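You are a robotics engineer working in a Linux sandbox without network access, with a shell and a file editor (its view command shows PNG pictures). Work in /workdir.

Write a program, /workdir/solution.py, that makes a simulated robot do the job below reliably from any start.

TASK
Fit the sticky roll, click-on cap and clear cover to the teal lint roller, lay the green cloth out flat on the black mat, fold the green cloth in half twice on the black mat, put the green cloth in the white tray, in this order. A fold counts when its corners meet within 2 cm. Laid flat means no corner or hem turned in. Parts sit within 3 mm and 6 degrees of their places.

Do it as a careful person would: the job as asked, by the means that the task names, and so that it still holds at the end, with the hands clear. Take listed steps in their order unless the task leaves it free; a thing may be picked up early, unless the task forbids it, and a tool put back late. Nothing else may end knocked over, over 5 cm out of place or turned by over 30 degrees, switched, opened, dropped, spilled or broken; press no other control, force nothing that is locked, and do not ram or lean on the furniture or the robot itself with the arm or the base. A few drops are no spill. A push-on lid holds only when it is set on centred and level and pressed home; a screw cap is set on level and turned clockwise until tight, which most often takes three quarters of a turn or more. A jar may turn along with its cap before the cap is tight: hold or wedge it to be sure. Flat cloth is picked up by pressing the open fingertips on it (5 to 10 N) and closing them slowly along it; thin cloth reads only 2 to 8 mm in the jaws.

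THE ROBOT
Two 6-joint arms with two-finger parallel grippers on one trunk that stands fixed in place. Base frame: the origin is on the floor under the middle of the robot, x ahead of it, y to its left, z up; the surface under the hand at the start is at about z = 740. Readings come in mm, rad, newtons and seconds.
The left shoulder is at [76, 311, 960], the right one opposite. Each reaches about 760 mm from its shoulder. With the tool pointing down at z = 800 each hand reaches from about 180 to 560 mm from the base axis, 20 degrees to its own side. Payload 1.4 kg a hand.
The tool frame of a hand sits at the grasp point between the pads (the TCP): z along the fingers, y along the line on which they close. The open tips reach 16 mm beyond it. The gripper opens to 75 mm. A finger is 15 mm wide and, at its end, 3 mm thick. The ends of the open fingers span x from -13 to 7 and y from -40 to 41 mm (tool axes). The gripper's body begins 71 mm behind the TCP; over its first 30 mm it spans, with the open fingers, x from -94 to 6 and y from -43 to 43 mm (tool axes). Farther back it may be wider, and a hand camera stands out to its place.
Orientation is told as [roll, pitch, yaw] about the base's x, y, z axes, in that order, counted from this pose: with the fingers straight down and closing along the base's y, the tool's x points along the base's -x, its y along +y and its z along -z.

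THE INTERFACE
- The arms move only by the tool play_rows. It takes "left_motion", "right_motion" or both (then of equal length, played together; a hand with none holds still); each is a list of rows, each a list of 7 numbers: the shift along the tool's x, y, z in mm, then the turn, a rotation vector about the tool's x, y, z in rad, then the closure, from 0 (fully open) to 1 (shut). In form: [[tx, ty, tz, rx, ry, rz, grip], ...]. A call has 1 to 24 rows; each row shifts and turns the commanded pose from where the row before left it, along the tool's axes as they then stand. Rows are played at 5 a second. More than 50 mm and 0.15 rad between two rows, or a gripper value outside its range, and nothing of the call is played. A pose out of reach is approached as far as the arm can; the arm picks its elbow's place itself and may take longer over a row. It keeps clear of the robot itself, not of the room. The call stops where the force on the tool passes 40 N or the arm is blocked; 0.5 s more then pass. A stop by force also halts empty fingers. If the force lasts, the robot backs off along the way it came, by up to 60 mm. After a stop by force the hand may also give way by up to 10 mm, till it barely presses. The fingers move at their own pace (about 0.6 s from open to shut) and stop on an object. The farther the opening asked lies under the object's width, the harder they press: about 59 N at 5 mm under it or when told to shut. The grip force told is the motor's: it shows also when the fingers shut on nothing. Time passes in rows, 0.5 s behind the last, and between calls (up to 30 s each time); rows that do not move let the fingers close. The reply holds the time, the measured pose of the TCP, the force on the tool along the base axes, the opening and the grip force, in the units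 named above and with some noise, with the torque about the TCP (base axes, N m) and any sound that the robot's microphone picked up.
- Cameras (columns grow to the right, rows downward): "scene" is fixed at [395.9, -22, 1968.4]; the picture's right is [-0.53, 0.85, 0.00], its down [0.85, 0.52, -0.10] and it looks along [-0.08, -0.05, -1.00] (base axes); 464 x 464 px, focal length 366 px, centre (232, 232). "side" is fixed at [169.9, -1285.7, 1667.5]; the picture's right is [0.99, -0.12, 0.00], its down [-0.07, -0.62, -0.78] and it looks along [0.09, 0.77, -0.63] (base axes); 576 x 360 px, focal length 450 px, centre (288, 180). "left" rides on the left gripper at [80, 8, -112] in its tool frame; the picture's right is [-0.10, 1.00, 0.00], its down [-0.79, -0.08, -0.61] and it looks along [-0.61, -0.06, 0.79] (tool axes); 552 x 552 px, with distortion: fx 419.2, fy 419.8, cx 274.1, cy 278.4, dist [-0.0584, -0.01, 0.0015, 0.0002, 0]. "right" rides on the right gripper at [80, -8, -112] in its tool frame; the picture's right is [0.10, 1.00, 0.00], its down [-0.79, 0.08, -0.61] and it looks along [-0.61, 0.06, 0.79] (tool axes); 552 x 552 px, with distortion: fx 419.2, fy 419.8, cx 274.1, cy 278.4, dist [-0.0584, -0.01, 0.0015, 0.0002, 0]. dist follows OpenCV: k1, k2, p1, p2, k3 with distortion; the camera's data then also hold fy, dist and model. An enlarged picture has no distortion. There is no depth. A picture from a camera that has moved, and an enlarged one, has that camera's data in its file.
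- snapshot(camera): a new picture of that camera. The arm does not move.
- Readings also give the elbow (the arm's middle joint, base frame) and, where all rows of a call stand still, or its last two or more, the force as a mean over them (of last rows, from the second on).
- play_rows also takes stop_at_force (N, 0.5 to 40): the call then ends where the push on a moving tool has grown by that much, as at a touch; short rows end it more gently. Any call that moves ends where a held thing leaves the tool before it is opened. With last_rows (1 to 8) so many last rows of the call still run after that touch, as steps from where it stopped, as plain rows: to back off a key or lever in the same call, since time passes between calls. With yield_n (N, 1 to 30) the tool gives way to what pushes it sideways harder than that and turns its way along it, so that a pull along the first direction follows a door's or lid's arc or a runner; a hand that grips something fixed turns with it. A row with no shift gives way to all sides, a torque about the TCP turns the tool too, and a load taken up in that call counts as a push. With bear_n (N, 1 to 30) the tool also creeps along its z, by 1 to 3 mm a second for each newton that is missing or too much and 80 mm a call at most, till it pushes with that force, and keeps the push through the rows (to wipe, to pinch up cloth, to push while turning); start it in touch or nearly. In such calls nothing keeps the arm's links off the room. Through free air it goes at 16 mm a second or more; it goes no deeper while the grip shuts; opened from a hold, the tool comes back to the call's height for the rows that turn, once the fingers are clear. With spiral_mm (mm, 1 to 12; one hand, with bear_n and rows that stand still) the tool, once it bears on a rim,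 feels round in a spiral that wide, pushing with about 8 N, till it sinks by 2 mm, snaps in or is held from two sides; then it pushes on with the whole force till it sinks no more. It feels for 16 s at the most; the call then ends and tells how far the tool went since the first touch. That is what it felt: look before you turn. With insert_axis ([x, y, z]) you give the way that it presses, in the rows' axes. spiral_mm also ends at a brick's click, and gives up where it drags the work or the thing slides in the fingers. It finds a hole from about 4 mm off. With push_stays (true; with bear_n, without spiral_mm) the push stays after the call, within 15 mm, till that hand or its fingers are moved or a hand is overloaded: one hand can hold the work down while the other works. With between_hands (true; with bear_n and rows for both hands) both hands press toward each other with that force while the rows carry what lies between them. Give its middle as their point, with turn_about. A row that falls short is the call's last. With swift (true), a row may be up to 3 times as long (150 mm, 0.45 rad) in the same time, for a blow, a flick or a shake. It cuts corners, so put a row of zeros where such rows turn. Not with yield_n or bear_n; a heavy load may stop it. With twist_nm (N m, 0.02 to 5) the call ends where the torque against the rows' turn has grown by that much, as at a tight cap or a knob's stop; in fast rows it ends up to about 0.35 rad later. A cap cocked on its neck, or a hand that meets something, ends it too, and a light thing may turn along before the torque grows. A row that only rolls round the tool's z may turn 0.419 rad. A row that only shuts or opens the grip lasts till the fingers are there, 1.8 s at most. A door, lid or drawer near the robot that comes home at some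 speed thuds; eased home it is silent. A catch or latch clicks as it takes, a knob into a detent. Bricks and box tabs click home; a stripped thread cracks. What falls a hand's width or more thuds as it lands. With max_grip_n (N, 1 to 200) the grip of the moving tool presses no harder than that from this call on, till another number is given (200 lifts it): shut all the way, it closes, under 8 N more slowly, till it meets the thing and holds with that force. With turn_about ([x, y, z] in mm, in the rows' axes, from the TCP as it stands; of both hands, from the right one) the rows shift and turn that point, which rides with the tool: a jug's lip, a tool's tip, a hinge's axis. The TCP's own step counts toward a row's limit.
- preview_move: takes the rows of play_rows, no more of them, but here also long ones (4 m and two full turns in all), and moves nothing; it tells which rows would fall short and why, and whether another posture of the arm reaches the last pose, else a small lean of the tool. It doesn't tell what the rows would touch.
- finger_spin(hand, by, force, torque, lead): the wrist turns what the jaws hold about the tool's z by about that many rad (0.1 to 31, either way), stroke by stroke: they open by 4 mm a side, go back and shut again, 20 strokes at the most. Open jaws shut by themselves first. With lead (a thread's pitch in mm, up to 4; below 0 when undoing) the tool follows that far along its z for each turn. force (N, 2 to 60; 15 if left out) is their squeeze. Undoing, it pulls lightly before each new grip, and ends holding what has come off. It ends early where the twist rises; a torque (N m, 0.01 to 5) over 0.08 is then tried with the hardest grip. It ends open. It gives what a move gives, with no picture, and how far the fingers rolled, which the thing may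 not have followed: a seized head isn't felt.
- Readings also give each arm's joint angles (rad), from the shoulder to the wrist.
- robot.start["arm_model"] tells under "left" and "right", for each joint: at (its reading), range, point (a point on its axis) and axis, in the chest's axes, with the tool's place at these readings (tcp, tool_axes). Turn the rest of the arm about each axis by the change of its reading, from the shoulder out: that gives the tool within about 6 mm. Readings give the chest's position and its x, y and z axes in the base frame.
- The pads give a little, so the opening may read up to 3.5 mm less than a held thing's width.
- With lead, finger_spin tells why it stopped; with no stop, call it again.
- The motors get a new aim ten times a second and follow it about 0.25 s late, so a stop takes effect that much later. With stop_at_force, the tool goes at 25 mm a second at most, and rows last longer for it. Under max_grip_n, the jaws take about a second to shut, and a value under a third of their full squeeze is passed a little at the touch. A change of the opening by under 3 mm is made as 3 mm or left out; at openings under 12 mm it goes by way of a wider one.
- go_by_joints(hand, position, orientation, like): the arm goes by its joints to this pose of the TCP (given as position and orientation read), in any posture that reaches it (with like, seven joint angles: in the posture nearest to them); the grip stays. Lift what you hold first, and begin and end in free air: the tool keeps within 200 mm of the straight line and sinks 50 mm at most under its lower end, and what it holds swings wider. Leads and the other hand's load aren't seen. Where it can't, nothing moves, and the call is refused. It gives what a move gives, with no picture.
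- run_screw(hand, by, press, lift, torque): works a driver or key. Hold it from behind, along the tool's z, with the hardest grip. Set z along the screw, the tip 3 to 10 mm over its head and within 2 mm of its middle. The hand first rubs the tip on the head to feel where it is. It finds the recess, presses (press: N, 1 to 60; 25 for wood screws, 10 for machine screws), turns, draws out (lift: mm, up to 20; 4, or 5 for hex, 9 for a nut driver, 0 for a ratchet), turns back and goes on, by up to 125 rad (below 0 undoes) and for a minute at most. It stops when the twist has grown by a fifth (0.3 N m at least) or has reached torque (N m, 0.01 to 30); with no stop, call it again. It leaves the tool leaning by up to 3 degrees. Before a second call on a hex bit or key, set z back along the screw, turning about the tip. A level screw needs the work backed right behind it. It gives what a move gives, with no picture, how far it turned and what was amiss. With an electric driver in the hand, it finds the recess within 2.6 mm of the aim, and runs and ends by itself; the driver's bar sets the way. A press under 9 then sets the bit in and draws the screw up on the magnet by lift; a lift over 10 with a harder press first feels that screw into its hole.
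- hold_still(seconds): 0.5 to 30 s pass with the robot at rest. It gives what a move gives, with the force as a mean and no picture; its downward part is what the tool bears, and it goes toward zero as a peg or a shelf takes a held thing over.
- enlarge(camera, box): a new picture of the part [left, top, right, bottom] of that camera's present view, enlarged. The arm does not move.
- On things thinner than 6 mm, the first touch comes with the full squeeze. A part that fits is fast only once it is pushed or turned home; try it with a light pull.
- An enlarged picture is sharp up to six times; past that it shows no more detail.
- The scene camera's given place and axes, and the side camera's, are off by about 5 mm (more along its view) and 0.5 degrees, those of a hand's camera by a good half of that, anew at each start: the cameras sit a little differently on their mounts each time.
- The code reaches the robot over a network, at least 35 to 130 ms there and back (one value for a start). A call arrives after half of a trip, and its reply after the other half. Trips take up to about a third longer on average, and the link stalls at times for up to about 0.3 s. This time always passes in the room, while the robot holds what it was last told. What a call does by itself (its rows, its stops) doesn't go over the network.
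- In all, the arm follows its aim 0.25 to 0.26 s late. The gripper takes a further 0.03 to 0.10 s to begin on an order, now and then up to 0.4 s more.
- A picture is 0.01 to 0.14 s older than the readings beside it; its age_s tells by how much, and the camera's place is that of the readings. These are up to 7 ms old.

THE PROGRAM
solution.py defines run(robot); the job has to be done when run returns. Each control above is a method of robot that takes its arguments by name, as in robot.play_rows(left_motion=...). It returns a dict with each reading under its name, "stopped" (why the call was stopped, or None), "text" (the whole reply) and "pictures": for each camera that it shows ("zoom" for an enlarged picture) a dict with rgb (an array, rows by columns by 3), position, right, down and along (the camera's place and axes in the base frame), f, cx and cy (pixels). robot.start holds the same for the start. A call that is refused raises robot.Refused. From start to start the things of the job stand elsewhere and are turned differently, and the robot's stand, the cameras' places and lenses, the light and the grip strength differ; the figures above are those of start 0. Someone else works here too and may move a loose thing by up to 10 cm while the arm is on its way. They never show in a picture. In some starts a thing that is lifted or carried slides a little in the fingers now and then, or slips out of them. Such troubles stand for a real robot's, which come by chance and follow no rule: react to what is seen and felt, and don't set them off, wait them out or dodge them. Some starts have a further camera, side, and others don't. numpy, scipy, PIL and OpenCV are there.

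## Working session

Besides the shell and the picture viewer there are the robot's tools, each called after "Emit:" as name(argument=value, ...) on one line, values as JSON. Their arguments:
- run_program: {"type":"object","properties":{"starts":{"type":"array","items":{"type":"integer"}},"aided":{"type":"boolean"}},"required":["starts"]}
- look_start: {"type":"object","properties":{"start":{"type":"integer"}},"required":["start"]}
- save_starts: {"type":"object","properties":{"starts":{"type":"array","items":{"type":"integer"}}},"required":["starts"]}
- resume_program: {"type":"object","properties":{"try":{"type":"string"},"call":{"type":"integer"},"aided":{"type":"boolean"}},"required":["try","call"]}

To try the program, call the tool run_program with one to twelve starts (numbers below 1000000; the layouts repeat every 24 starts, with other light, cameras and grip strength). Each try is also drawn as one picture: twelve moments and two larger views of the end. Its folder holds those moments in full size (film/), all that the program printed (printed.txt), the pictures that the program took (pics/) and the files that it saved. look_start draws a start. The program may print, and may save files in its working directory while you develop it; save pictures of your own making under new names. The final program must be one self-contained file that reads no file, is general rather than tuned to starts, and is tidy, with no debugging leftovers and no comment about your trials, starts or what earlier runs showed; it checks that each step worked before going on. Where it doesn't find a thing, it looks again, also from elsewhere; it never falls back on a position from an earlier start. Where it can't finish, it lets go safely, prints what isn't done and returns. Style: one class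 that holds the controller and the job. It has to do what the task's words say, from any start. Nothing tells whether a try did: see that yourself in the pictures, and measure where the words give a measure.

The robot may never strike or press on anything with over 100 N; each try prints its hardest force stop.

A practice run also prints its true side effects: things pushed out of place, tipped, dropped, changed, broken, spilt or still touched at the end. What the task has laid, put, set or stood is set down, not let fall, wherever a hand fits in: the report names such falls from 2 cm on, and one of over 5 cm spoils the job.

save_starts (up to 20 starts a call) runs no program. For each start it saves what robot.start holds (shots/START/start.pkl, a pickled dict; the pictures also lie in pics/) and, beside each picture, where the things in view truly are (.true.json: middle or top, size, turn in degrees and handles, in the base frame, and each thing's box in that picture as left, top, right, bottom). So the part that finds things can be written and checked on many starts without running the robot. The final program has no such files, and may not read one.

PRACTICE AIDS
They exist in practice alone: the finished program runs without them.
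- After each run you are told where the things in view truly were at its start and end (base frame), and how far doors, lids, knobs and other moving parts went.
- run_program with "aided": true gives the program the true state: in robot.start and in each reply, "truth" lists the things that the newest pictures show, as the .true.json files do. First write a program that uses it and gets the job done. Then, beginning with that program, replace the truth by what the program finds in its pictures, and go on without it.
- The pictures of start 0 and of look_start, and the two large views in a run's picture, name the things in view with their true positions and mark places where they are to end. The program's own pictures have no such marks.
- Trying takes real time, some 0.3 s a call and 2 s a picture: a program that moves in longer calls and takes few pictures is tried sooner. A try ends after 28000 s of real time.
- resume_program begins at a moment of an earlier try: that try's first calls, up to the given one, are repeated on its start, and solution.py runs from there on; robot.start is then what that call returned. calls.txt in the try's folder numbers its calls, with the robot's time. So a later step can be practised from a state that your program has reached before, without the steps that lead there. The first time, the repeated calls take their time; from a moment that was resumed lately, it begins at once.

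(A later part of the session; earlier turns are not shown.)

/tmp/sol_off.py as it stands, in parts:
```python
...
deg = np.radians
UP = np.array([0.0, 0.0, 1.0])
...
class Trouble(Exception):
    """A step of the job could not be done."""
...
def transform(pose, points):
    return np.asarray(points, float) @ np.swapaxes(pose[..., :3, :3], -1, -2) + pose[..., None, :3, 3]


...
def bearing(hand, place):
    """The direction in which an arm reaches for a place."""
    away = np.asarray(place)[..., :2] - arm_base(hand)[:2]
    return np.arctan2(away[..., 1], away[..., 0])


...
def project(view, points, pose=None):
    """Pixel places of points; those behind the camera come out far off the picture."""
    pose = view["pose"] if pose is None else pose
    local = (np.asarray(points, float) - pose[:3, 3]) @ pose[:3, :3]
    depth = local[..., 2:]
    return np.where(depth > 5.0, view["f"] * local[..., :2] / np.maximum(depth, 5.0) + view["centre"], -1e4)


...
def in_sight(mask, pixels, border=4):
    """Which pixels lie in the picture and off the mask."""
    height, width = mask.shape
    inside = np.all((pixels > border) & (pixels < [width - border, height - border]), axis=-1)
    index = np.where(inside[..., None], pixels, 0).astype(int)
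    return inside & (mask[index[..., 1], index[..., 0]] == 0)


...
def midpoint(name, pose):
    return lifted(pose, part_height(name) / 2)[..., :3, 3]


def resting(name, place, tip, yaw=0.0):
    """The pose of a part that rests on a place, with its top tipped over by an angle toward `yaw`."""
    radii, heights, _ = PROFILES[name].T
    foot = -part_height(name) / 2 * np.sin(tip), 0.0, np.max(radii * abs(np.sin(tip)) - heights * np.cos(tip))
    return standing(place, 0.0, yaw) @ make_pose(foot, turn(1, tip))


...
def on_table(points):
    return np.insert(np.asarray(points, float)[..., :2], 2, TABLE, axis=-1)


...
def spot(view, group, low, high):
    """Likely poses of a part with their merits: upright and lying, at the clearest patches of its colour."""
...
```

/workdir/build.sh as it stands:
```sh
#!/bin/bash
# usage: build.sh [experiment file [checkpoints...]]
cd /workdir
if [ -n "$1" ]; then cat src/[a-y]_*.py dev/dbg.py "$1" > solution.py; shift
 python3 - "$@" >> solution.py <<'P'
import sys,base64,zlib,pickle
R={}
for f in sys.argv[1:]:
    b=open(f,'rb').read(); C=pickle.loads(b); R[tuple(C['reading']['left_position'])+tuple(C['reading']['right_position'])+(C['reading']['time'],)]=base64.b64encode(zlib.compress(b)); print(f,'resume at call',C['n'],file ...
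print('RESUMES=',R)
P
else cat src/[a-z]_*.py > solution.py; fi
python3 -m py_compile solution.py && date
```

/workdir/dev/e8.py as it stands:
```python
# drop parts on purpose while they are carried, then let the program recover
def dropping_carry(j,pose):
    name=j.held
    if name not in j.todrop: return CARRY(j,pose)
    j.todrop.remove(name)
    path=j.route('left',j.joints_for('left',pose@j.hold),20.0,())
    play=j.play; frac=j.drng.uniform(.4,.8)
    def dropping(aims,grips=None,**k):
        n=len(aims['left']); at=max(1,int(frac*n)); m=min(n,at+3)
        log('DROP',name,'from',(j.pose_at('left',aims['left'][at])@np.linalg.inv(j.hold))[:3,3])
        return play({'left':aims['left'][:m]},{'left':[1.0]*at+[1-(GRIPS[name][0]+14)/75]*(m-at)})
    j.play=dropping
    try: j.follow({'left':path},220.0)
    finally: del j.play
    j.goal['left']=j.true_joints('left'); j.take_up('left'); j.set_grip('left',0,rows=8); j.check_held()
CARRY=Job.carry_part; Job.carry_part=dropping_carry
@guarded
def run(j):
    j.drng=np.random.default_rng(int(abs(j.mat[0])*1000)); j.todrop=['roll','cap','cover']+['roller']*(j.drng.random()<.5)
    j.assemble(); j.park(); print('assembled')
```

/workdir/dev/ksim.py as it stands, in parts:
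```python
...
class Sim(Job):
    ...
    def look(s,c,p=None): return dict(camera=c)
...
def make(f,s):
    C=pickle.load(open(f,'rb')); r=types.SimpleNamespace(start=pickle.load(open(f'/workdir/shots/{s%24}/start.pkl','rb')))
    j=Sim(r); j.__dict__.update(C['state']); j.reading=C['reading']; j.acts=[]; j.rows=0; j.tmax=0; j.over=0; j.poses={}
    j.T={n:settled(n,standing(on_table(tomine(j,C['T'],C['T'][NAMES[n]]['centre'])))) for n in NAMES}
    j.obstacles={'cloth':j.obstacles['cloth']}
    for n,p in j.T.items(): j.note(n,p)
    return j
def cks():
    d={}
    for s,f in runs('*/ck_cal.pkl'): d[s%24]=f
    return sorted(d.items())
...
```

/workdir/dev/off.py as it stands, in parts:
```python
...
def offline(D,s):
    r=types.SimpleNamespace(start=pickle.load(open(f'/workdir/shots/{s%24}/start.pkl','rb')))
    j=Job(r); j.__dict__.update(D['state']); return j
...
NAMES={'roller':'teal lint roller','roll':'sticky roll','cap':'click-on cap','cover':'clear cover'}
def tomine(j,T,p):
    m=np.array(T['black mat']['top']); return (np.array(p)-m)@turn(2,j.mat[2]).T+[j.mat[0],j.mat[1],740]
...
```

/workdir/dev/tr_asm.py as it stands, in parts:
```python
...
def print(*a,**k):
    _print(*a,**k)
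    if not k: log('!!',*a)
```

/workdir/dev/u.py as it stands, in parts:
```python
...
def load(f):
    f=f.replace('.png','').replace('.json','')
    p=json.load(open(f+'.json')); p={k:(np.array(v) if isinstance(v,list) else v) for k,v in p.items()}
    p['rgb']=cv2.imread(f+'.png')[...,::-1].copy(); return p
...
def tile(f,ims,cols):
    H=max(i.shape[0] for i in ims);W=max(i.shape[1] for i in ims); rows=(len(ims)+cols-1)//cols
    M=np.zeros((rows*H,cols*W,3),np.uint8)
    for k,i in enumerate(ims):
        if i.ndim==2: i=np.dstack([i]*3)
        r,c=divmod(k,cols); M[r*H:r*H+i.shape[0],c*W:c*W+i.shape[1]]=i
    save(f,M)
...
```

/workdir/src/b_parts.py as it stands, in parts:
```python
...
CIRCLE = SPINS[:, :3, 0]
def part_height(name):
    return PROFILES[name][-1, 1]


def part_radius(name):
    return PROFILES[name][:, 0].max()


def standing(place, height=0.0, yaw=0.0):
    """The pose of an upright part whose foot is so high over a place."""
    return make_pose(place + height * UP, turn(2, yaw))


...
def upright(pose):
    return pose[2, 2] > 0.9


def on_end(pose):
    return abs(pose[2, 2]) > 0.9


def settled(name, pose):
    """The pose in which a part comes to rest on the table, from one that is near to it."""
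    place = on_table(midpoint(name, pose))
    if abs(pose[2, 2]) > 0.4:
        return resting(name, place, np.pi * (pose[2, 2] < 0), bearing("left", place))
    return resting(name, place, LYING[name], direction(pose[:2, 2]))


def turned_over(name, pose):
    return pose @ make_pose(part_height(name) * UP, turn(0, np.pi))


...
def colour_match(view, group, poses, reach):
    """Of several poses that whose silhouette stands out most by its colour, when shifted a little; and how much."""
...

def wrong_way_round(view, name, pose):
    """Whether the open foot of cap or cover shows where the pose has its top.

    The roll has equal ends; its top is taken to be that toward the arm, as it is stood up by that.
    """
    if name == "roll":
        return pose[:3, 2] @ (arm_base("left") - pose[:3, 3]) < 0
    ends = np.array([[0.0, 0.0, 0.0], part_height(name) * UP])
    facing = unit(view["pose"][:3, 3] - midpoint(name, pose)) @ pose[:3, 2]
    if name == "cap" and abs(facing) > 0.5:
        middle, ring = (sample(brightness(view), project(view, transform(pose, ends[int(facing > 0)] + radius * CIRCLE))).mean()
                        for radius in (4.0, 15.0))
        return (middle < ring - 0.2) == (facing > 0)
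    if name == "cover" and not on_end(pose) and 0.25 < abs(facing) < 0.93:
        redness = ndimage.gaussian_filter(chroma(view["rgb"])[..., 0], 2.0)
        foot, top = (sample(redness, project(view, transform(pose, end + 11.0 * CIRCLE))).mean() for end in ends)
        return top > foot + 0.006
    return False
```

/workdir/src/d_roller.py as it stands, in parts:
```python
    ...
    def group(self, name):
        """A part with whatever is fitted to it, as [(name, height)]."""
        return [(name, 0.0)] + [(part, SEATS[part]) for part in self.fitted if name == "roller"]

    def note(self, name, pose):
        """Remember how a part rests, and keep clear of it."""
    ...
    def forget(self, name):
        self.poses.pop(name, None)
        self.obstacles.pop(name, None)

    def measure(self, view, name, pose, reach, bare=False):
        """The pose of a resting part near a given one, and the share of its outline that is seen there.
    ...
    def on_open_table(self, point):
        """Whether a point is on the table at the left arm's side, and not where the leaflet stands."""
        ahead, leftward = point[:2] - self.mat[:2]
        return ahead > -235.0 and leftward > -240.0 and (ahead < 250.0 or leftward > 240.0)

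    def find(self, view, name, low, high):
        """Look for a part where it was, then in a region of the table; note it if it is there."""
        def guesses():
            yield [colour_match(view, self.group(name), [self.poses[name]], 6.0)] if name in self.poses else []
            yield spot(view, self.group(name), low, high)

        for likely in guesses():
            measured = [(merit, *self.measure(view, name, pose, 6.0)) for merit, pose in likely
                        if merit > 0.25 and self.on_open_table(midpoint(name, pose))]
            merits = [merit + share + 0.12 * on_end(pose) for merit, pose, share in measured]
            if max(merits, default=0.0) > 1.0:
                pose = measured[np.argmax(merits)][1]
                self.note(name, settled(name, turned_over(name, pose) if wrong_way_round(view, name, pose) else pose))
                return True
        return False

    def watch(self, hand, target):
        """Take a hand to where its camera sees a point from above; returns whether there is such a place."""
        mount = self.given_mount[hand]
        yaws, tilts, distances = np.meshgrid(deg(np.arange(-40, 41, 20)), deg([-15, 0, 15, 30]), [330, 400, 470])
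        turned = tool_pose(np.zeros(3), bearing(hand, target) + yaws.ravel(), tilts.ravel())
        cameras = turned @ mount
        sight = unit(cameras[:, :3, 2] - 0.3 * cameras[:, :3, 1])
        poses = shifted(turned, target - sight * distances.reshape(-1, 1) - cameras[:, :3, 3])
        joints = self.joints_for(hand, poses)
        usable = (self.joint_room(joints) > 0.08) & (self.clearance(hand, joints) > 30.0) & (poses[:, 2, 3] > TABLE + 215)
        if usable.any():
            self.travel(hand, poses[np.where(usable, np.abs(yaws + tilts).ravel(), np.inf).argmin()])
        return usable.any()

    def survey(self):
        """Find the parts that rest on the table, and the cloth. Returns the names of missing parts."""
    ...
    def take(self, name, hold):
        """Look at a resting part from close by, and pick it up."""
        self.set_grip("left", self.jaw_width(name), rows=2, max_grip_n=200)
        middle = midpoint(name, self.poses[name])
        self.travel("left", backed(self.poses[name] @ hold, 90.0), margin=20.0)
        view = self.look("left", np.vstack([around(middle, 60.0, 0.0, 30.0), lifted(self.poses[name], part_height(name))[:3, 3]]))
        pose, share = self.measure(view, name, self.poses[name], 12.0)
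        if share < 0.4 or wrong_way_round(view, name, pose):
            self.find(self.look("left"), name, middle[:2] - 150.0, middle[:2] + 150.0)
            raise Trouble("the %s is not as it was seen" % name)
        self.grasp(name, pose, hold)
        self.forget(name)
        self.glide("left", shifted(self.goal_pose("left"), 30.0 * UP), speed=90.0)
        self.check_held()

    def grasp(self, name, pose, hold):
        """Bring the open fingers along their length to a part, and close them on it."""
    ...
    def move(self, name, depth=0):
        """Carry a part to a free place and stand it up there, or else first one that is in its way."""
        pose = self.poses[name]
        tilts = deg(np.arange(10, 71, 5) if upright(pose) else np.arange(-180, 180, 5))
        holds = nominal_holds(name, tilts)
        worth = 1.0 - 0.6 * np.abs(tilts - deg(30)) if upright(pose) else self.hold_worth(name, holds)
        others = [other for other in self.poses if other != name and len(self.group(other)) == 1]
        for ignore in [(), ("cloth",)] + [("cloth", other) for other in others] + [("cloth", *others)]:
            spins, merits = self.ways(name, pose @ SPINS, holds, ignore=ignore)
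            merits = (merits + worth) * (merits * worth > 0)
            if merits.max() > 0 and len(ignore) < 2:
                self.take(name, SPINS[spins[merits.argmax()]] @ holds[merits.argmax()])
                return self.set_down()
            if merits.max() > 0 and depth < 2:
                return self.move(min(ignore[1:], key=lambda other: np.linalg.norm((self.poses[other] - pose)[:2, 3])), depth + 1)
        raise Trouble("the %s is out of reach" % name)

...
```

```bash
cd /workdir && sed -n '/DROP cap/,+14p' runs/046_start1/log.txt | cut -c1-200; cat dev/u.py; cat > /tmp/v1.py <<'P'
import sys; sys.path.insert(0,'/workdir/dev')
from off import *
ims=[]
for s,tags in ((1,('165','166','167')),(6,('162','166','169'))):
    D=pickle.load(open(f'/workdir/runs/046_start{s}/data.pkl','rb')); j=offline(D,s)
    for v in D['v']:
        if v['tag'].split()[0] in tags:
            c=tomine(j,v['truth'],v['truth']['click-on cap']['centre']); u=project(v,c).astype(int); k=int(v['f']*60/np.linalg.norm(c-v['pose'][:3,3]))
            im=np.pad(v['rgb'],((200,200),(200,200),(0,0)))[u[1]+200-k:u[1]+200+k,u[0]+200-k:u[0]+200+k]
            if im.size: ims.append(cv2.resize(im,(300,300)))
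            R=resting('cap',on_table(c),0.); 
            for m,p in spot(v,[('cap',0.)],c[:2]-150,c[:2]+150):
                q,sh=j.measure(v,'cap',p,6.); print(s,v['tag'],v['camera'],'tip',round(np.degrees(np.arccos(p[2,2]))),midpoint('cap',q)-c,round(m,2),round(sh,2))
cv2.imwrite('/workdir/dev/t.png',np.hstack(ims)[...,::-1])
P
python3 /tmp/v1.py
```

```text
DROP cap from [421.6 569.3 967.4]
  #157 play_rows t=250.3: heard: thud
!! Looking at the roller: the cap slipped out of the fingers
#164 t=261 r=235 measure left roller [391, 584, 830] tip 0 0.72 err [0.5 0.8] true tilt 0
#164 t=261 r=235 height cap None [442.0, 546.0, 746.0] [391.0, 584.0, 832.0]
!! Trying again: the cap is not on the roller
#164 t=261 r=235 withdraw
#166 t=264 r=238 survey missing [] {'cover': array([760., 244.]), 'roller': array([391., 583.]), 'cap': array([442., 545.])}
!! Trying again: the cap is out of reach
#166 t=264 r=238 withdraw
#167 t=264 r=239 survey missing [] {'cover': array([760., 244.]), 'roller': array([391., 583.]), 'cap': array([442., 545.])}
!! Trying again: the cap is out of reach
#167 t=264 r=240 withdraw
#168 t=264 r=241 survey missing [] {'cover': array([760., 244.]), 'roller': array([391., 583.]), 'cap': array([442., 545.])}
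!! Trying again: the cap is out of reach
import json, numpy as np, cv2, glob
np.set_printoptions(precision=2,suppress=True,linewidth=170)
def load(f):
    f=f.replace('.png','').replace('.json','')
    p=json.load(open(f+'.json')); p={k:(np.array(v) if isinstance(v,list) else v) for k,v in p.items()}
    p['rgb']=cv2.imread(f+'.png')[...,::-1].copy(); return p
def proj(p,X):
    X=np.asarray(X,float)-p['position']
    z=X@p['along']; x=X@p['right']/z; y=X@p['down']/z
    if 'dist' in p:
        k1,k2,p1,p2,k3=p['dist']; r2=x*x+y*y; d=1+k1*r2+k2*r2*r2
        x,y=x*d+2*p1*x*y+p2*(r2+2*x*x),y*d+p1*(r2+2*y*y)+2*p2*x*y
    return np.stack([p['cx']+p['f']*x,p['cy']+p.get('fy',p['f'])*y],-1)
def dots(im,uv,c=(255,0,0)):
    for u,v in uv:
        if 0<=u<im.shape[1] and 0<=v<im.shape[0]: im[int(v),int(u)]=c
def save(f,im): cv2.imwrite(f,np.ascontiguousarray(im[...,::-1]))
def tile(f,ims,cols):
    H=max(i.shape[0] for i in ims);W=max(i.shape[1] for i in ims); rows=(len(ims)+cols-1)//cols
    M=np.zeros((rows*H,cols*W,3),np.uint8)
    for k,i in enumerate(ims):
        if i.ndim==2: i=np.dstack([i]*3)
        r,c=divmod(k,cols); M[r*H:r*H+i.shape[0],c*W:c*W+i.shape[1]]=i
    save(f,M)
def truth(s):
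    T={}
    for f in glob.glob(f'/workdir/shots/{s}/pics/*.true.json'):
        for t in json.load(open(f))['things']: T[t['name']]=t
    return T
def rect(c,sx,sy,z,n=300):
    t=np.linspace(-1,1,n); o=np.ones(n)
    P=np.vstack([np.c_[t,o],np.c_[t,-o],np.c_[o,t],np.c_[-o,t]])*[sx/2,sy/2]+c[:2]
    return np.c_[P,np.full(len(P),z)]
def circ(c,r,z,n=120):
    a=np.linspace(0,2*np.pi,n); return np.c_[c[0]+r*np.cos(a),c[1]+r*np.sin(a),np.full(n,z)]
1 166 survey scene tip 90 [ 3.68 -6.68 14.97] 0.78 0.4
1 166 survey scene tip 0 [ 0.22 -0.32  0.42] 0.67 0.97
1 167 survey scene tip 90 [ 4.01 -0.49 15.05] 0.78 0.4
1 167 survey scene tip 0 [ 0.24 -0.31  0.42] 0.67 0.97
6 162 survey scene tip 90 [  0.86 -12.88  15.02] 0.64 0.72
6 162 survey scene tip 0 [0.31 0.85 0.5 ] 0.45 0.0
6 166 survey left tip 90 [-10.12  -2.68  14.81] 0.7 0.28
6 166 survey left tip 0 [ 0.89  0.32 -1.46] 0.65 0.97
6 169 take left tip 90 [-2.76 -2.24 16.05] 0.54 0.41
6 169 take left tip 0 [-1.34  1.08  1.16] 0.52 0.97
```

View /workdir/dev/t.png

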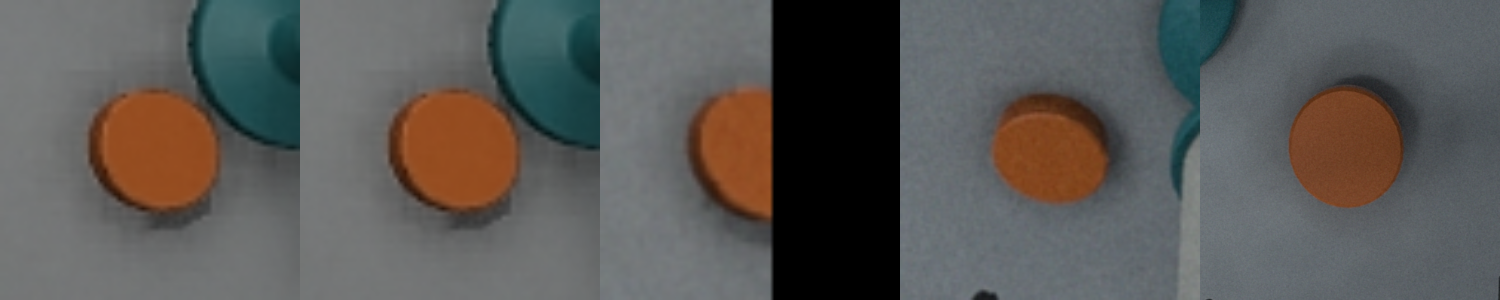

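```bash
cd /workdir && python3 - <<'P'
s=open('src/d_roller.py').read()
a=s.index('    def find(self'); b=s.index('    def watch(self')
s=s[:a]+'''    def find(self, view, name, low, high):
        """Look for a part where it was, and if in doubt all over a region of the table; note it if it is there."""
        def rated(guesses):
            measured = [(merit, *self.measure(view, name, pose, 6.0)) for merit, pose in guesses
                        if merit > 0.25 and self.on_open_table(midpoint(name, pose)) and in_full_view(view, name, pose)]
            return [(merit + share + 0.12 * on_end(pose), pose) for merit, pose, share in measured]

        found = rated([colour_match(view, self.group(name), [self.poses[name]], 6.0)] if name in self.poses else [])
        if not found or found[0][0] < 1.4:
            found += rated(spot(view, self.group(name), low, high))
        merit, pose = max(found, key=lambda guess: guess[0], default=(0.0, None))
        if merit > 1.0:
            self.note(name, settled(name, turned_over(name, pose) if wrong_way_round(view, name, pose) else pose))
        return merit > 1.0

'''+s[b:]
s=s.replace('''        if share < 0.4 or wrong_way_round(view, name, pose):
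            self.find(self.look("left"), name, middle[:2] - 150.0, middle[:2] + 150.0)
            raise Trouble("the %s is not as it was seen" % name)
        self.grasp(name, pose, hold)
''','''        if share < 0.45 or wrong_way_round(view, name, pose):
            self.find(self.look("left"), name, middle[:2] - 150.0, middle[:2] + 150.0)
            raise Trouble("the %s is not as it was seen" % name)
        del self.poses[name]
        self.grasp(name, pose, hold)
''')
s=s.replace('np.arange(10, 71, 5) if upright(pose)','np.arange(-40, 71, 5) if upright(pose)')
open('src/d_roller.py','w').write(s)
s=open('src/b_parts.py').read()
s=s.replace('''def wrong_way_round(''','''def in_full_view(view, name, pose):
    """Whether a picture shows a part whole, with some room about it."""
    ends = transform(pose, [[0.0, 0.0, 0.0], part_height(name) * UP])
    return in_sight(view["mask"], project(view, ends[:, None] + (part_radius(name) + 8.0) * CIRCLE), 0).mean() > 0.95


def wrong_way_round(''')
open('src/b_parts.py','w').write(s)
P
cat > /tmp/k3.py <<'P'
import sys; sys.path.insert(0,'/workdir/dev')
from ksim import *
K=dict(cks())
for s in (1,):
  for name,ds in (('cap',(57,65,80)),('cover',(63,80)),):
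    for d in ds:
        out=''
        for a in range(0,360,20):
            j=make(K[s],s); j.T['roller']=settled('roller',standing(on_table([391,584]))); j.fitted=['roll']+['cap']*(name=='cover')
            for n in j.fitted: j.forget(n)
            b=bearing('left',[391,584])+deg(a); j.T[name]=settled(name,standing(on_table([391+d*np.cos(b),584+d*np.sin(b)]))); j.survey()
            try: j.move(name); out+=' '+j.acts[0].split()[-1]
            except Trouble as e: out+=' X' if 'reach' in str(e) else ' R'
        print(s,name,d,out,flush=True)
P
python3 /tmp/k3.py
```

```text
1 cap 57  X X X X X 45 40 45 40 45 45 40 35 45 X X X X
1 cap 65  X X 0 5 0 40 40 40 40 40 40 45 35 40 0 5 0 X
1 cap 80  X 10 5 5 5 45 35 40 30 40 35 40 30 40 5 5 5 10
1 cover 63  X X X 5 20 55 55 50 40 35 45 50 50 55 60 5 X X
1 cover 80  15 15 15 10 10 60 55 40 30 30 35 50 55 50 10 10 15 15
```

```bash
cd /workdir && sed -i 's/j.follow({.left.:path},220.0)/j.follow({"left":path},300.0)/' dev/e8.py && cat dev/tr_asm.py dev/e8.py > dev/exp_c.py; ./build.sh dev/exp_c.py
```

```text
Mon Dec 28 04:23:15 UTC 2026
```

Emit:
run_program(starts=[0,2,4,7,10,12], aided=true)

```text
start 0: the program ran to its end; ended at 347 s after 165 calls; force stops 0; side effects: none; picture: runs/047_start0/film.png
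truly, at the start (base frame, mm): teal lint roller middle [488.0, 79.0, 832.0], turned -100.0 degrees; sticky roll middle [644.0, 99.0, 790.0], turned -118.0 degrees; clear cover middle [478.0, 184.0, 800.0], turned -87.0 degrees; click-on cap middle [652.0, 204.0, 746.0], turned 73.0 degrees; green cloth middle [329.0, 167.0, 762.0], its own corners [[237.0, 199.0, 747.0], [329.0, 122.0, 741.0], [275.0, 91.0, 776.0], [427.0, 289.0, 746.0]], 23% lying open; black mat top [475.0, -205.0, 740.0], turned -90.0 degrees; cloth tray top [385.0, -585.0, 744.0], turned -90.0 degrees
truly, at the end (base frame, mm): teal lint roller middle [566.0, 351.0, 832.0], turned -58.0 degrees; sticky roll middle [566.0, 352.0, 864.0], turned -122.0 degrees; clear cover middle [478.0, 184.0, 800.0], turned -87.0 degrees; click-on cap middle [617.0, 330.0, 746.0], turned -101.0 degrees; green cloth middle [329.0, 167.0, 762.0], its own corners [[237.0, 199.0, 747.0], [329.0, 122.0, 741.0], [275.0, 91.0, 776.0], [427.0, 289.0, 746.0]], 23% lying open; black mat top [475.0, -205.0, 740.0], turned -90.0 degrees; cloth tray top [385.0, -585.0, 744.0], turned -90.0 degrees; white tray middle [385.0, -585.0, 752.0], turned -90.0 degrees
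Trying again: the roller slipped out of the fingers
Looking at the roller: the roll slipped out of the fingers
Trying again: the roll is not on the roller
Looking at the roller: the cap slipped out of the fingers
Trying again: the cap is not on the roller
Trying again: the cap is out of reach
Trying again: the cap is out of reach
Trying again: the cap is out of reach
Trying again: the cap is out of reach
Trying again: the cap is out of reach
Trying again: the cap is out of reach
Trying again: the cap is out of reach
Trying again: the cap is out of reach
Trying again: the cap is out of reach
Trying again: the cap is out of reach
Trying again: the cap is out of reach
Trying again: the cap is out of reach
Trying again: the cap is out of reach
Trying again: the cap is out of reach
Trying again: the cap is out of reach
Trying again: the cap is out of reach
Trying again: the cap is out of reach
Trying again: the cap is out of reach
Trying again: the cap is out of reach
Trying again: the cap is out of reach
Traceback (most recent call last):
  File "solution.py", line 2247, in run
    try: j=begin(robot); f(j)
                         ~^^^
  File "solution.py", line 2295, in run
    j.assemble(); j.park(); print('assembled')
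    ~~~~~~~~~~^^
  File "solution.py", line 1714, in assemble
    raise Trouble("the lint roller could not be put together")
<run_path>.Trouble: the lint roller could not be put together

start 2: the program ran to its end; ended at 494 s after 306 calls; force stops 0; side effects: none; picture: runs/047_start2/film.png
truly, at the start (base frame, mm): teal lint roller middle [486.0, 203.0, 832.0], turned 127.0 degrees; sticky roll middle [593.0, 225.0, 790.0], turned -106.0 degrees; clear cover middle [513.0, 314.0, 800.0], turned -78.0 degrees; click-on cap middle [681.0, 181.0, 746.0], turned -32.0 degrees; green cloth middle [346.0, 246.0, 764.0], its own corners [[261.0, 278.0, 743.0], [341.0, 206.0, 741.0], [277.0, 197.0, 757.0], [433.0, 372.0, 745.0]], 22% lying open; black mat top [475.0, -105.0, 740.0], turned -90.0 degrees; cloth tray top [385.0, -485.0, 744.0], turned -90.0 degrees
truly, at the end (base frame, mm): teal lint roller middle [392.0, 575.0, 832.0], turned -176.0 degrees; sticky roll middle [392.0, 576.0, 864.0], turned 31.0 degrees; clear cover middle [393.0, 576.0, 874.0], turned -42.0 degrees; click-on cap middle [392.0, 575.0, 921.0], turned 24.0 degrees; green cloth middle [353.0, 249.0, 764.0], its own corners [[274.0, 314.0, 760.0], [341.0, 206.0, 742.0], [288.0, 206.0, 769.0], [441.0, 372.0, 744.0]], 23% lying open; black mat top [475.0, -105.0, 740.0], turned -90.0 degrees; cloth tray top [385.0, -485.0, 744.0], turned -90.0 degrees; white tray middle [385.0, -485.0, 752.0], turned -90.0 degrees
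Trying again: the roller slipped out of the fingers
Looking at the roller: the roll slipped out of the fingers
Trying again: the roll is not on the roller
Looking at the roller: the cap slipped out of the fingers
Trying again: the cap is not on the roller
Looking at the roller: the cover slipped out of the fingers
Trying again: the cover is not on the roller
assembled

start 4: the program ran to its end; ended at 436 s after 292 calls; force stops 0; side effects: none; picture: runs/047_start4/film.png
truly, at the start (base frame, mm): teal lint roller middle [469.0, 142.0, 832.0], turned -165.0 degrees; sticky roll middle [498.0, 253.0, 790.0], turned 178.0 degrees; clear cover middle [700.0, 204.0, 800.0], turned 6.0 degrees; click-on cap middle [621.0, 195.0, 746.0], turned -82.0 degrees; green cloth middle [335.0, 234.0, 764.0], its own corners [[251.0, 278.0, 752.0], [326.0, 193.0, 741.0], [267.0, 188.0, 768.0], [415.0, 364.0, 744.0]], 22% lying open; black mat top [475.0, -155.0, 740.0], turned -90.0 degrees; cloth tray top [385.0, -535.0, 744.0], turned -90.0 degrees
truly, at the end (base frame, mm): teal lint roller middle [439.0, 526.0, 832.0], turned -145.0 degrees; sticky roll middle [440.0, 526.0, 864.0], turned -145.0 degrees; clear cover middle [441.0, 526.0, 874.0], turned -158.0 degrees; click-on cap middle [439.0, 526.0, 921.0], turned -38.0 degrees; green cloth middle [339.0, 235.0, 764.0], its own corners [[252.0, 280.0, 756.0], [327.0, 193.0, 741.0], [278.0, 178.0, 782.0], [415.0, 364.0, 744.0]], 22% lying open; black mat top [475.0, -155.0, 740.0], turned -90.0 degrees; cloth tray top [385.0, -535.0, 744.0], turned -90.0 degrees; white tray middle [385.0, -535.0, 752.0], turned -90.0 degrees
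Trying again: the roller slipped out of the fingers
Looking at the roller: the roll slipped out of the fingers
Trying again: the roll is not on the roller
Looking at the roller: the cap slipped out of the fingers
Trying again: the cap is not on the roller
Looking at the roller: the cover slipped out of the fingers
Trying again: the cover is not on the roller
assembled

start 7: the program ran to its end; ended at 554 s after 284 calls; force stops 0; side effects: none; picture: runs/047_start7/film.png
truly, at the start (base frame, mm): teal lint roller middle [426.0, 212.0, 832.0], turned -102.0 degrees; sticky roll middle [699.0, 214.0, 790.0], turned -99.0 degrees; clear cover middle [478.0, 319.0, 800.0], turned 89.0 degrees; click-on cap middle [589.0, 167.0, 746.0], turned -170.0 degrees; green cloth middle [298.0, 323.0, 763.0], its own corners [[213.0, 367.0, 758.0], [284.0, 287.0, 742.0], [217.0, 294.0, 761.0], [384.0, 453.0, 743.0]], 22% lying open; black mat top [425.0, -105.0, 740.0], turned -90.0 degrees; cloth tray top [335.0, -485.0, 744.0], turned -90.0 degrees
truly, at the end (base frame, mm): teal lint roller middle [403.0, 617.0, 832.0], turned -50.0 degrees; sticky roll middle [699.0, 214.0, 790.0], turned -99.0 degrees; clear cover middle [478.0, 319.0, 800.0], turned 89.0 degrees; click-on cap middle [589.0, 167.0, 746.0], turned -170.0 degrees; green cloth middle [300.0, 324.0, 762.0], its own corners [[216.0, 374.0, 762.0], [284.0, 287.0, 742.0], [224.0, 299.0, 763.0], [381.0, 453.0, 742.0]], 23% lying open; black mat top [425.0, -105.0, 740.0], turned -90.0 degrees; cloth tray top [335.0, -485.0, 744.0], turned -90.0 degrees; white tray middle [335.0, -485.0, 752.0], turned -90.0 degrees
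Trying again: the roller slipped out of the fingers
Trying again: the fingers missed the roller
Trying again: the fingers missed the roller
Trying again: the fingers missed the roller
Trying again: the fingers missed the roller
Trying again: the fingers missed the roller
Trying again: the fingers missed the roller
Trying again: the fingers missed the roller
Trying again: the hand met something on its way to the roller
Trying again: the fingers missed the roller
Trying again: the roller is not as it was seen
Trying again: the fingers missed the roller
Trying again: the fingers missed the roller
Trying again: the hand met something on its way to the roller
Trying again: the left arm was stopped on its way: stopped in row 4 (left hand): the arm was blocked; the commanded pose is now the measured one
Trying again: the fingers missed the roller
Trying again: the fingers missed the roller
Trying again: the fingers missed the roller
Trying again: the roller is not as it was seen
Trying again: the roller is not as it was seen
Trying again: the roller is not as it was seen
Trying again: the roller is not as it was seen
Trying again: the roller is not as it was seen
Traceback (most recent call last):
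  File "solution.py", line 2247, in run
    try: j=begin(robot); f(j)
                         ~^^^
  File "solution.py", line 2295, in run
    j.assemble(); j.park(); print('assembled')
    ~~~~~~~~~~^^
  File "solution.py", line 1714, in assemble
    raise Trouble("the lint roller could not be put together")
<run_path>.Trouble: the lint roller could not be put together

start 10: the program ran to its end; ended at 1137 s after 810 calls; force stops 0; side effects: lint cover is still touched; picture: runs/047_start10/film.png
truly, at the start (base frame, mm): teal lint roller middle [704.0, 245.0, 832.0], turned -62.0 degrees; sticky roll middle [409.0, 236.0, 790.0], turned -163.0 degrees; clear cover middle [560.0, 373.0, 800.0], turned 46.0 degrees; click-on cap middle [554.0, 166.0, 746.0], turned -78.0 degrees; green cloth middle [298.0, 296.0, 764.0], its own corners [[204.0, 338.0, 767.0], [288.0, 255.0, 742.0], [229.0, 246.0, 757.0], [365.0, 434.0, 746.0]], 23% lying open; black mat top [425.0, -105.0, 740.0], turned -90.0 degrees; cloth tray top [335.0, -485.0, 744.0], turned -90.0 degrees
truly, at the end (base frame, mm): teal lint roller middle [395.0, 601.0, 832.0], turned -13.0 degrees; sticky roll middle [395.0, 602.0, 864.0], turned -107.0 degrees; clear cover middle [390.0, 603.0, 999.0], turned -179.0 degrees; click-on cap middle [395.0, 601.0, 921.0], turned -11.0 degrees; green cloth middle [298.0, 296.0, 764.0], its own corners [[204.0, 338.0, 767.0], [288.0, 255.0, 742.0], [229.0, 246.0, 757.0], [367.0, 433.0, 744.0]], 23% lying open; black mat top [425.0, -105.0, 740.0], turned -90.0 degrees; cloth tray top [335.0, -485.0, 744.0], turned -90.0 degrees; white tray middle [335.0, -485.0, 752.0], turned -90.0 degrees
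Looking at the roller: the roll slipped out of the fingers
Trying again: the roll is not on the roller
Looking at the roller: the cap slipped out of the fingers
Trying again: the cap is not on the roller
Looking at the roller: the cover slipped out of the fingers
Trying again: the cover is not on the roller
Trying again: the cover would not go on
Trying again: the cover would not go on
Trying again: the cover would not go on
Trying again: the cover would not go on
Trying again: the cover would not go on
Trying again: the cover would not go on
Trying again: the cover would not go on
Trying again: the cover would not go on
Trying again: the cover would not go on
Traceback (most recent call last):
  File "solution.py", line 2247, in run
    try: j=begin(robot); f(j)
                         ~^^^
  File "solution.py", line 2295, in run
    j.assemble(); j.park(); print('assembled')
    ~~~~~~~~~~^^
  File "solution.py", line 1714, in assemble
    raise Trouble("the lint roller could not be put together")
<run_path>.Trouble: the lint roller could not be put together

start 12: the program ran to its end; ended at 464 s after 268 calls; force stops 0; side effects: none; picture: runs/047_start12/film.png
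truly, at the start (base frame, mm): teal lint roller middle [654.0, 332.0, 832.0], turned -122.0 degrees; sticky roll middle [409.0, 334.0, 790.0], turned 12.0 degrees; clear cover middle [563.0, 461.0, 800.0], turned -91.0 degrees; click-on cap middle [551.0, 284.0, 746.0], turned -97.0 degrees; green cloth middle [301.0, 424.0, 766.0], its own corners [[221.0, 471.0, 751.0], [289.0, 379.0, 741.0], [260.0, 338.0, 789.0], [396.0, 542.0, 746.0]], 22% lying open; black mat top [425.0, -5.0, 740.0], turned -90.0 degrees; cloth tray top [335.0, -385.0, 744.0], turned -90.0 degrees
truly, at the end (base frame, mm): teal lint roller middle [249.0, 697.0, 832.0], turned -60.0 degrees; sticky roll middle [249.0, 697.0, 864.0], turned 56.0 degrees; clear cover middle [250.0, 698.0, 874.0], turned -4.0 degrees; click-on cap middle [249.0, 697.0, 921.0], turned -26.0 degrees; green cloth middle [300.0, 425.0, 764.0], its own corners [[221.0, 476.0, 749.0], [289.0, 379.0, 741.0], [265.0, 337.0, 777.0], [396.0, 541.0, 744.0]], 23% lying open; black mat top [425.0, -5.0, 740.0], turned -90.0 degrees; cloth tray top [335.0, -385.0, 744.0], turned -90.0 degrees; white tray middle [335.0, -385.0, 752.0], turned -90.0 degrees
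Looking at the roller: the roll slipped out of the fingers
Trying again: the roll is not on the roller
Looking at the roller: the cap slipped out of the fingers
Trying again: the cap is not on the roller
Looking at the roller: the cover slipped out of the fingers
Trying again: the cover is not on the roller
Trying again: the cover is out of reach
Trying again: the cover is out of reach
Trying again: the cover is out of reach
Trying again: the cover is out of reach
Trying again: the cover is out of reach
Trying again: the cover is out of reach
Trying again: the cover is out of reach
Trying again: the cover is out of reach
Trying again: the cover is out of reach
Trying again: the cover is out of reach
Trying again: the cover is out of reach
assembled
```

```bash
cd /workdir && f(){ grep -v 'push\|inspect\|withdraw\|survey m\|checkpoint\| False$' | sed 's/array//g' | cut -c1-190; }; echo == 7; cat runs/047_start7/log.txt | f | sed -n 1,22p; echo == 10;  sed -n '/DROP cover/,$p' runs/047_start10/log.txt | f | head -42; echo == 12; sed -n '/DROP cover/,$p' runs/047_start12/log.txt | f | uniq | awk '!s[substr($0,index($0," find"))]++' | head -24
```

```text
== 7
#60 t=113 r=114 measure left roller [429, 213, 831] tip 0 0.84 err [0.7 0. ] true tilt 0
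#64 t=120 r=118 took roller 33.3 hold u,y,v [ -3.9   0.  146.9] tilt 29.6 roll 0.0
DROP roller from [425.  491.5 796.6]
!! Trying again: the roller slipped out of the fingers
#75 t=140 r=134 measure left roller [420, 441, 831] tip 0 0.65 err [5.3 1. ] true tilt 2
#79 t=147 r=139 took roller 33.3 hold u,y,v [ -4.9   0.  147.4] tilt 29.6 roll 0.0
#85 t=158 r=148 set down {'roll': '[702, 215, 790] tip 0', 'cap': '[591, 169, 746] tip 0', 'cover': '[481, 320, 800] tip 0', 'roller': '[385, 595, 832] tip 0'}
#87 t=160 r=150  find scene roller ('[382, 654, 766] tip 96 rel 53', 'err [-1.9 60.5] true tilt 0')
#90 t=166 r=155 measure left roller [379, 652, 766] tip 95 rel 57 0.5 err [-4.7 59. ] true tilt 0
!! Trying again: the fingers missed the roller
#98 t=180 r=164  find scene roller ('[383, 655, 766] tip 96 rel 53', 'err [-1.5 61.8] true tilt 0')
#101 t=187 r=170 measure left roller [387, 659, 766] tip 95 rel 52 0.52 err [ 2.6 65.9] true tilt 0
!! Trying again: the fingers missed the roller
#109 t=201 r=181  find scene roller ('[384, 655, 766] tip 96 rel 53', 'err [-1.9 61. ] true tilt 0')
#112 t=208 r=186 measure left roller [378, 661, 765] tip 96 rel 47 0.55 err [-8.1 67. ] true tilt 0
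  #113 play_rows t=210.0: the left forearm leant on something, up to 28 N
  #114 play_rows t=213.1: the left forearm leant on something, up to 21 N
  #115 play_rows t=214.1: the left forearm leant on something, up to 14 N
!! Trying again: the fingers missed the roller
  #116 play_rows t=215.3: the left forearm leant on something, up to 14 N
  #117 play_rows t=216.7: the left forearm leant on something, up to 14 N
  #118 play_rows t=218.7: the left forearm leant on something, up to 16 N
== 10
DROP cover from [410.4 496.9 920. ]
  #190 play_rows t=300.5: heard: thud
!! Looking at the roller: the cover slipped out of the fingers
#197 t=314 r=279 measure left roller [395, 602, 831] tip 0 0.51 err [-0.6 -0.4] true tilt 0
#197 t=314 r=279 height cover None [341.0, 461.0, 767.0] [394.0, 602.0, 832.0]
!! Trying again: the cover is not on the roller
#199 t=317 r=284  find scene cover ('[343, 462, 768] tip 90 rel -12', 'err [-0.1  0.3] true tilt 90')
#202 t=326 r=292 measure left cover [343, 461, 767] tip 90 rel -12 0.76 err [ 0.3 -0.4] true tilt 90
#206 t=332 r=298 took cover 53.0 hold u,y,v [ 3.1  0.  84.5] tilt 80.0 roll 0.0
#213 t=346 r=311 set down {'roller': '[396, 604, 832] tip 0', 'cover': '[467, 132, 800] tip 0'}
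#215 t=352 r=316  find scene cover ('[462, 129, 800] tip 0', 'err [ 0.8 -0.8] true tilt 180')
#218 t=357 r=320 measure left cover [460, 131, 801] tip 0 0.76 err [-1.6  1. ] true tilt 180
#223 t=364 r=325 took cover 54.3 hold u,y,v [ 0.5  0.  86.6] tilt 29.8 roll 0.0
#225 t=370 r=332 measure left roller [396, 602, 830] tip 0 0.75 err [-0.3 -0.4] true tilt 0
      [ -2.1   2.  204.1] [0.3 0.4 0.2]
      [ -0.9  -1.  201.1] [1.7 2.2 0.8]
      [  0.6  -2.  196.8] [1.9 2.2 0.6]
      [ -0.2  -0.8 194.3] [2.7 3.  1.1]
      [ -0.2   0.9 190.8] [1.4 2.6 0.1]
      [  0.2   0.5 188.7] [2.1 2.1 3.3]
      [  0.6   1.  188.6] [1.5 1.7 2.5]
      [  2.7   1.8 188.4] [0.4 1.6 2.9]
#237 t=383 r=346 measure left roller [395, 602, 830] tip 0 0.77 err [-0.7 -0.4] true tilt 0
      [ -1.7  -0.8 204.2] [ 0.   0.3 -1.1]
      [ -2.4   0.3 202.8] [1.9 3.2 2.4]
      [  1.3  -0.4 198.9] [2.9 3.2 2.1]
      [  0.3  -1.1 193.6] [1.3 1.3 0.7]
      [ -0.5  -1.5 190.5] [1.4 2.3 1.8]
      [  0.6   1.  188.2] [1.2 1.9 1.9]
      [  2.3   1.5 187.9] [1.6 2.4 1.6]
      [  2.8   1.1 187.4] [1.1 2.2 3.3]
      [  2.3   1.  188.3] [2.1 2.3 3.9]
#250 t=396 r=361 measure left roller [395, 602, 830] tip 0 0.72 err [-0.7 -0.1] true tilt 0
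      [ -1.5  -0.5 200.9] [1.8 1.6 0.9]
      [ -2.1   0.1 201. ] [1.7 1.9 0.9]
      [  1.7  -1.5 195.8] [1.1 1.9 1.4]
      [  0.2  -0.4 193.9] [1.3 2.4 1.1]
      [ -0.   -1.3 188.8] [1.3 1.4 1.1]
      [  1.3   1.1 188.3] [1.6 2.3 2.8]
      [  1.9   1.5 188.1] [1.5 1.6 1.9]
      [  2.1   1.4 187.9] [2.4 1.5 3.5]
#262 t=409 r=376 measure left roller [395, 602, 830] tip 0 0.72 err [-0.6 -0.4] true tilt 0
== 12
DROP cover from [406.4 585.6 891.4]
  #195 play_rows t=319.4: heard: thud
!! Looking at the roller: the cover slipped out of the fingers
#202 t=333 r=305 measure left roller [249, 699, 832] tip 0 0.5 err [-0.4  1.4] true tilt 0
#202 t=333 r=305 height cover None [252.0, 643.0, 767.0] [249.0, 697.0, 832.0]
!! Trying again: the cover is not on the roller
#204 t=336 r=310  find scene cover ('[256, 635, 768] tip 90 rel -48', 'err [ 2.9 -8.4] true tilt 90')
!! Trying again: the cover is out of reach
#205 t=336 r=318  find scene cover ('[256, 635, 768] tip 90 rel -47', 'err [ 2.7 -7.9] true tilt 90')
#206 t=336 r=327  find scene cover ('[256, 635, 768] tip 90 rel -48', 'err [ 2.9 -8. ] true tilt 90')
#207 t=336 r=336  find scene cover ('[256, 635, 768] tip 90 rel -49', 'err [ 2.8 -8.2] true tilt 90')
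#208 t=336 r=342  find scene cover ('[256, 635, 768] tip 90 rel -48', 'err [ 2.9 -8.2] true tilt 90')
#209 t=336 r=348  find scene cover ('[256, 635, 768] tip 90 rel -48', 'err [ 2.7 -8.1] true tilt 90')
#210 t=336 r=358  find scene cover ('[256, 635, 768] tip 90 rel -48', 'err [ 2.8 -8.3] true tilt 90')
#211 t=336 r=365  find scene cover ('[256, 635, 768] tip 90 rel -48', 'err [ 2.7 -7.9] true tilt 90')
#212 t=336 r=371  find scene cover ('[256, 635, 768] tip 90 rel -47', 'err [ 2.8 -7.7] true tilt 90')
#213 t=336 r=377  find scene cover ('[256, 635, 768] tip 90 rel -48', 'err [ 2.5 -8.1] true tilt 90')
#215 t=336 r=390  find scene cover ('[255, 635, 768] tip 90 rel 144', 'err [ 2.1 -8. ] true tilt 90')
#218 t=389 r=396 measure left cover [253, 643, 767] tip 90 rel 144 0.79 err [ 0.4 -0.3] true tilt 90
#222 t=396 r=404 took cover 53.6 hold u,y,v [-3.1  0.  88.2] tilt 40.1 roll 0.0
#229 t=410 r=421 set down {'roller': '[249, 698, 832] tip 0', 'cover': '[486, 237, 800] tip 0'}
#234 t=421 r=431 measure left cover [485, 235, 800] tip 0 0.82 err [-0.6 -0.5] true tilt 0
#239 t=429 r=438 took cover 53.9 hold u,y,v [-3.5  0.  85.2] tilt 29.4 roll 0.0
#241 t=435 r=444 measure left roller [249, 698, 831] tip 0 0.78 err [-0.9  0.6] true tilt 0
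```

```bash
cd /workdir && cat > /tmp/v1.py <<'P'
import sys; sys.path.insert(0,'/workdir/dev')
from off import *
ims=[]
for s,n,tags in ((7,'roller',('87','90')),(10,'cover',('199','202','215','218')),(12,'cover',('204','218','234'))):
    D=pickle.load(open(f'/workdir/runs/047_start{s}/data.pkl','rb')); j=offline(D,s)
    for v in D['v']:
        if v['tag'].split()[0] in tags:
            c=tomine(j,v['truth'],v['truth'][NAMES[n]]['centre']); u=project(v,c).astype(int); k=int(v['f']*(130 if n=='roller' else 85)/np.linalg.norm(c-v['pose'][:3,3]))
            im=np.pad(v['rgb'],((600,600),(600,600),(0,0)))[u[1]+600-k:u[1]+600+k,u[0]+600-k:u[0]+600+k]
            if im.size: ims.append(np.clip(cv2.resize(im,(330,330))*1.5,0,255).astype(np.uint8))
            if s==7:
              j.poses=v['poses']; j.held=None
              for m,p in spot(v,[(n,0.)],c[:2]-150,c[:2]+150)+[colour_match(v,[(n,0.)],[settled(n,standing(on_table(c)))],6.)]:
                q,sh=j.measure(v,n,p,6.); print(s,v['tag'],v['camera'],'tip',round(np.degrees(np.arccos(p[2,2]))),midpoint(n,q)-c,round(m,2),round(sh,2),in_full_view(v,n,p))
tile('/workdir/dev/t.png',ims,5)
P
python3 /tmp/v1.py
```

```text
7 87 survey scene tip 0 [-0.06  1.04 -0.28] 0.8 0.82 False
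7 87 survey scene tip 96 [ -1.94  60.5  -66.11] 0.74 0.54 True
7 87 survey scene tip 0 [-0.09  1.42 -0.4 ] 0.67 0.82 False
7 87 survey scene tip 96 [ -2.32  79.53 -65.68] 0.59 0.42 False
7 87 survey scene tip 0 [-0.07  1.05 -0.29] 0.79 0.81 False
7 90 take left tip 96 [-36.77 116.62 -66.58] 0.33 0.37 False
7 90 take left tip 96 [ 97.6   94.11 -68.29] 0.31 0.45 False
7 90 take left tip 0 [-4.82 13.13  0.13] 0.41 0.78 False
```

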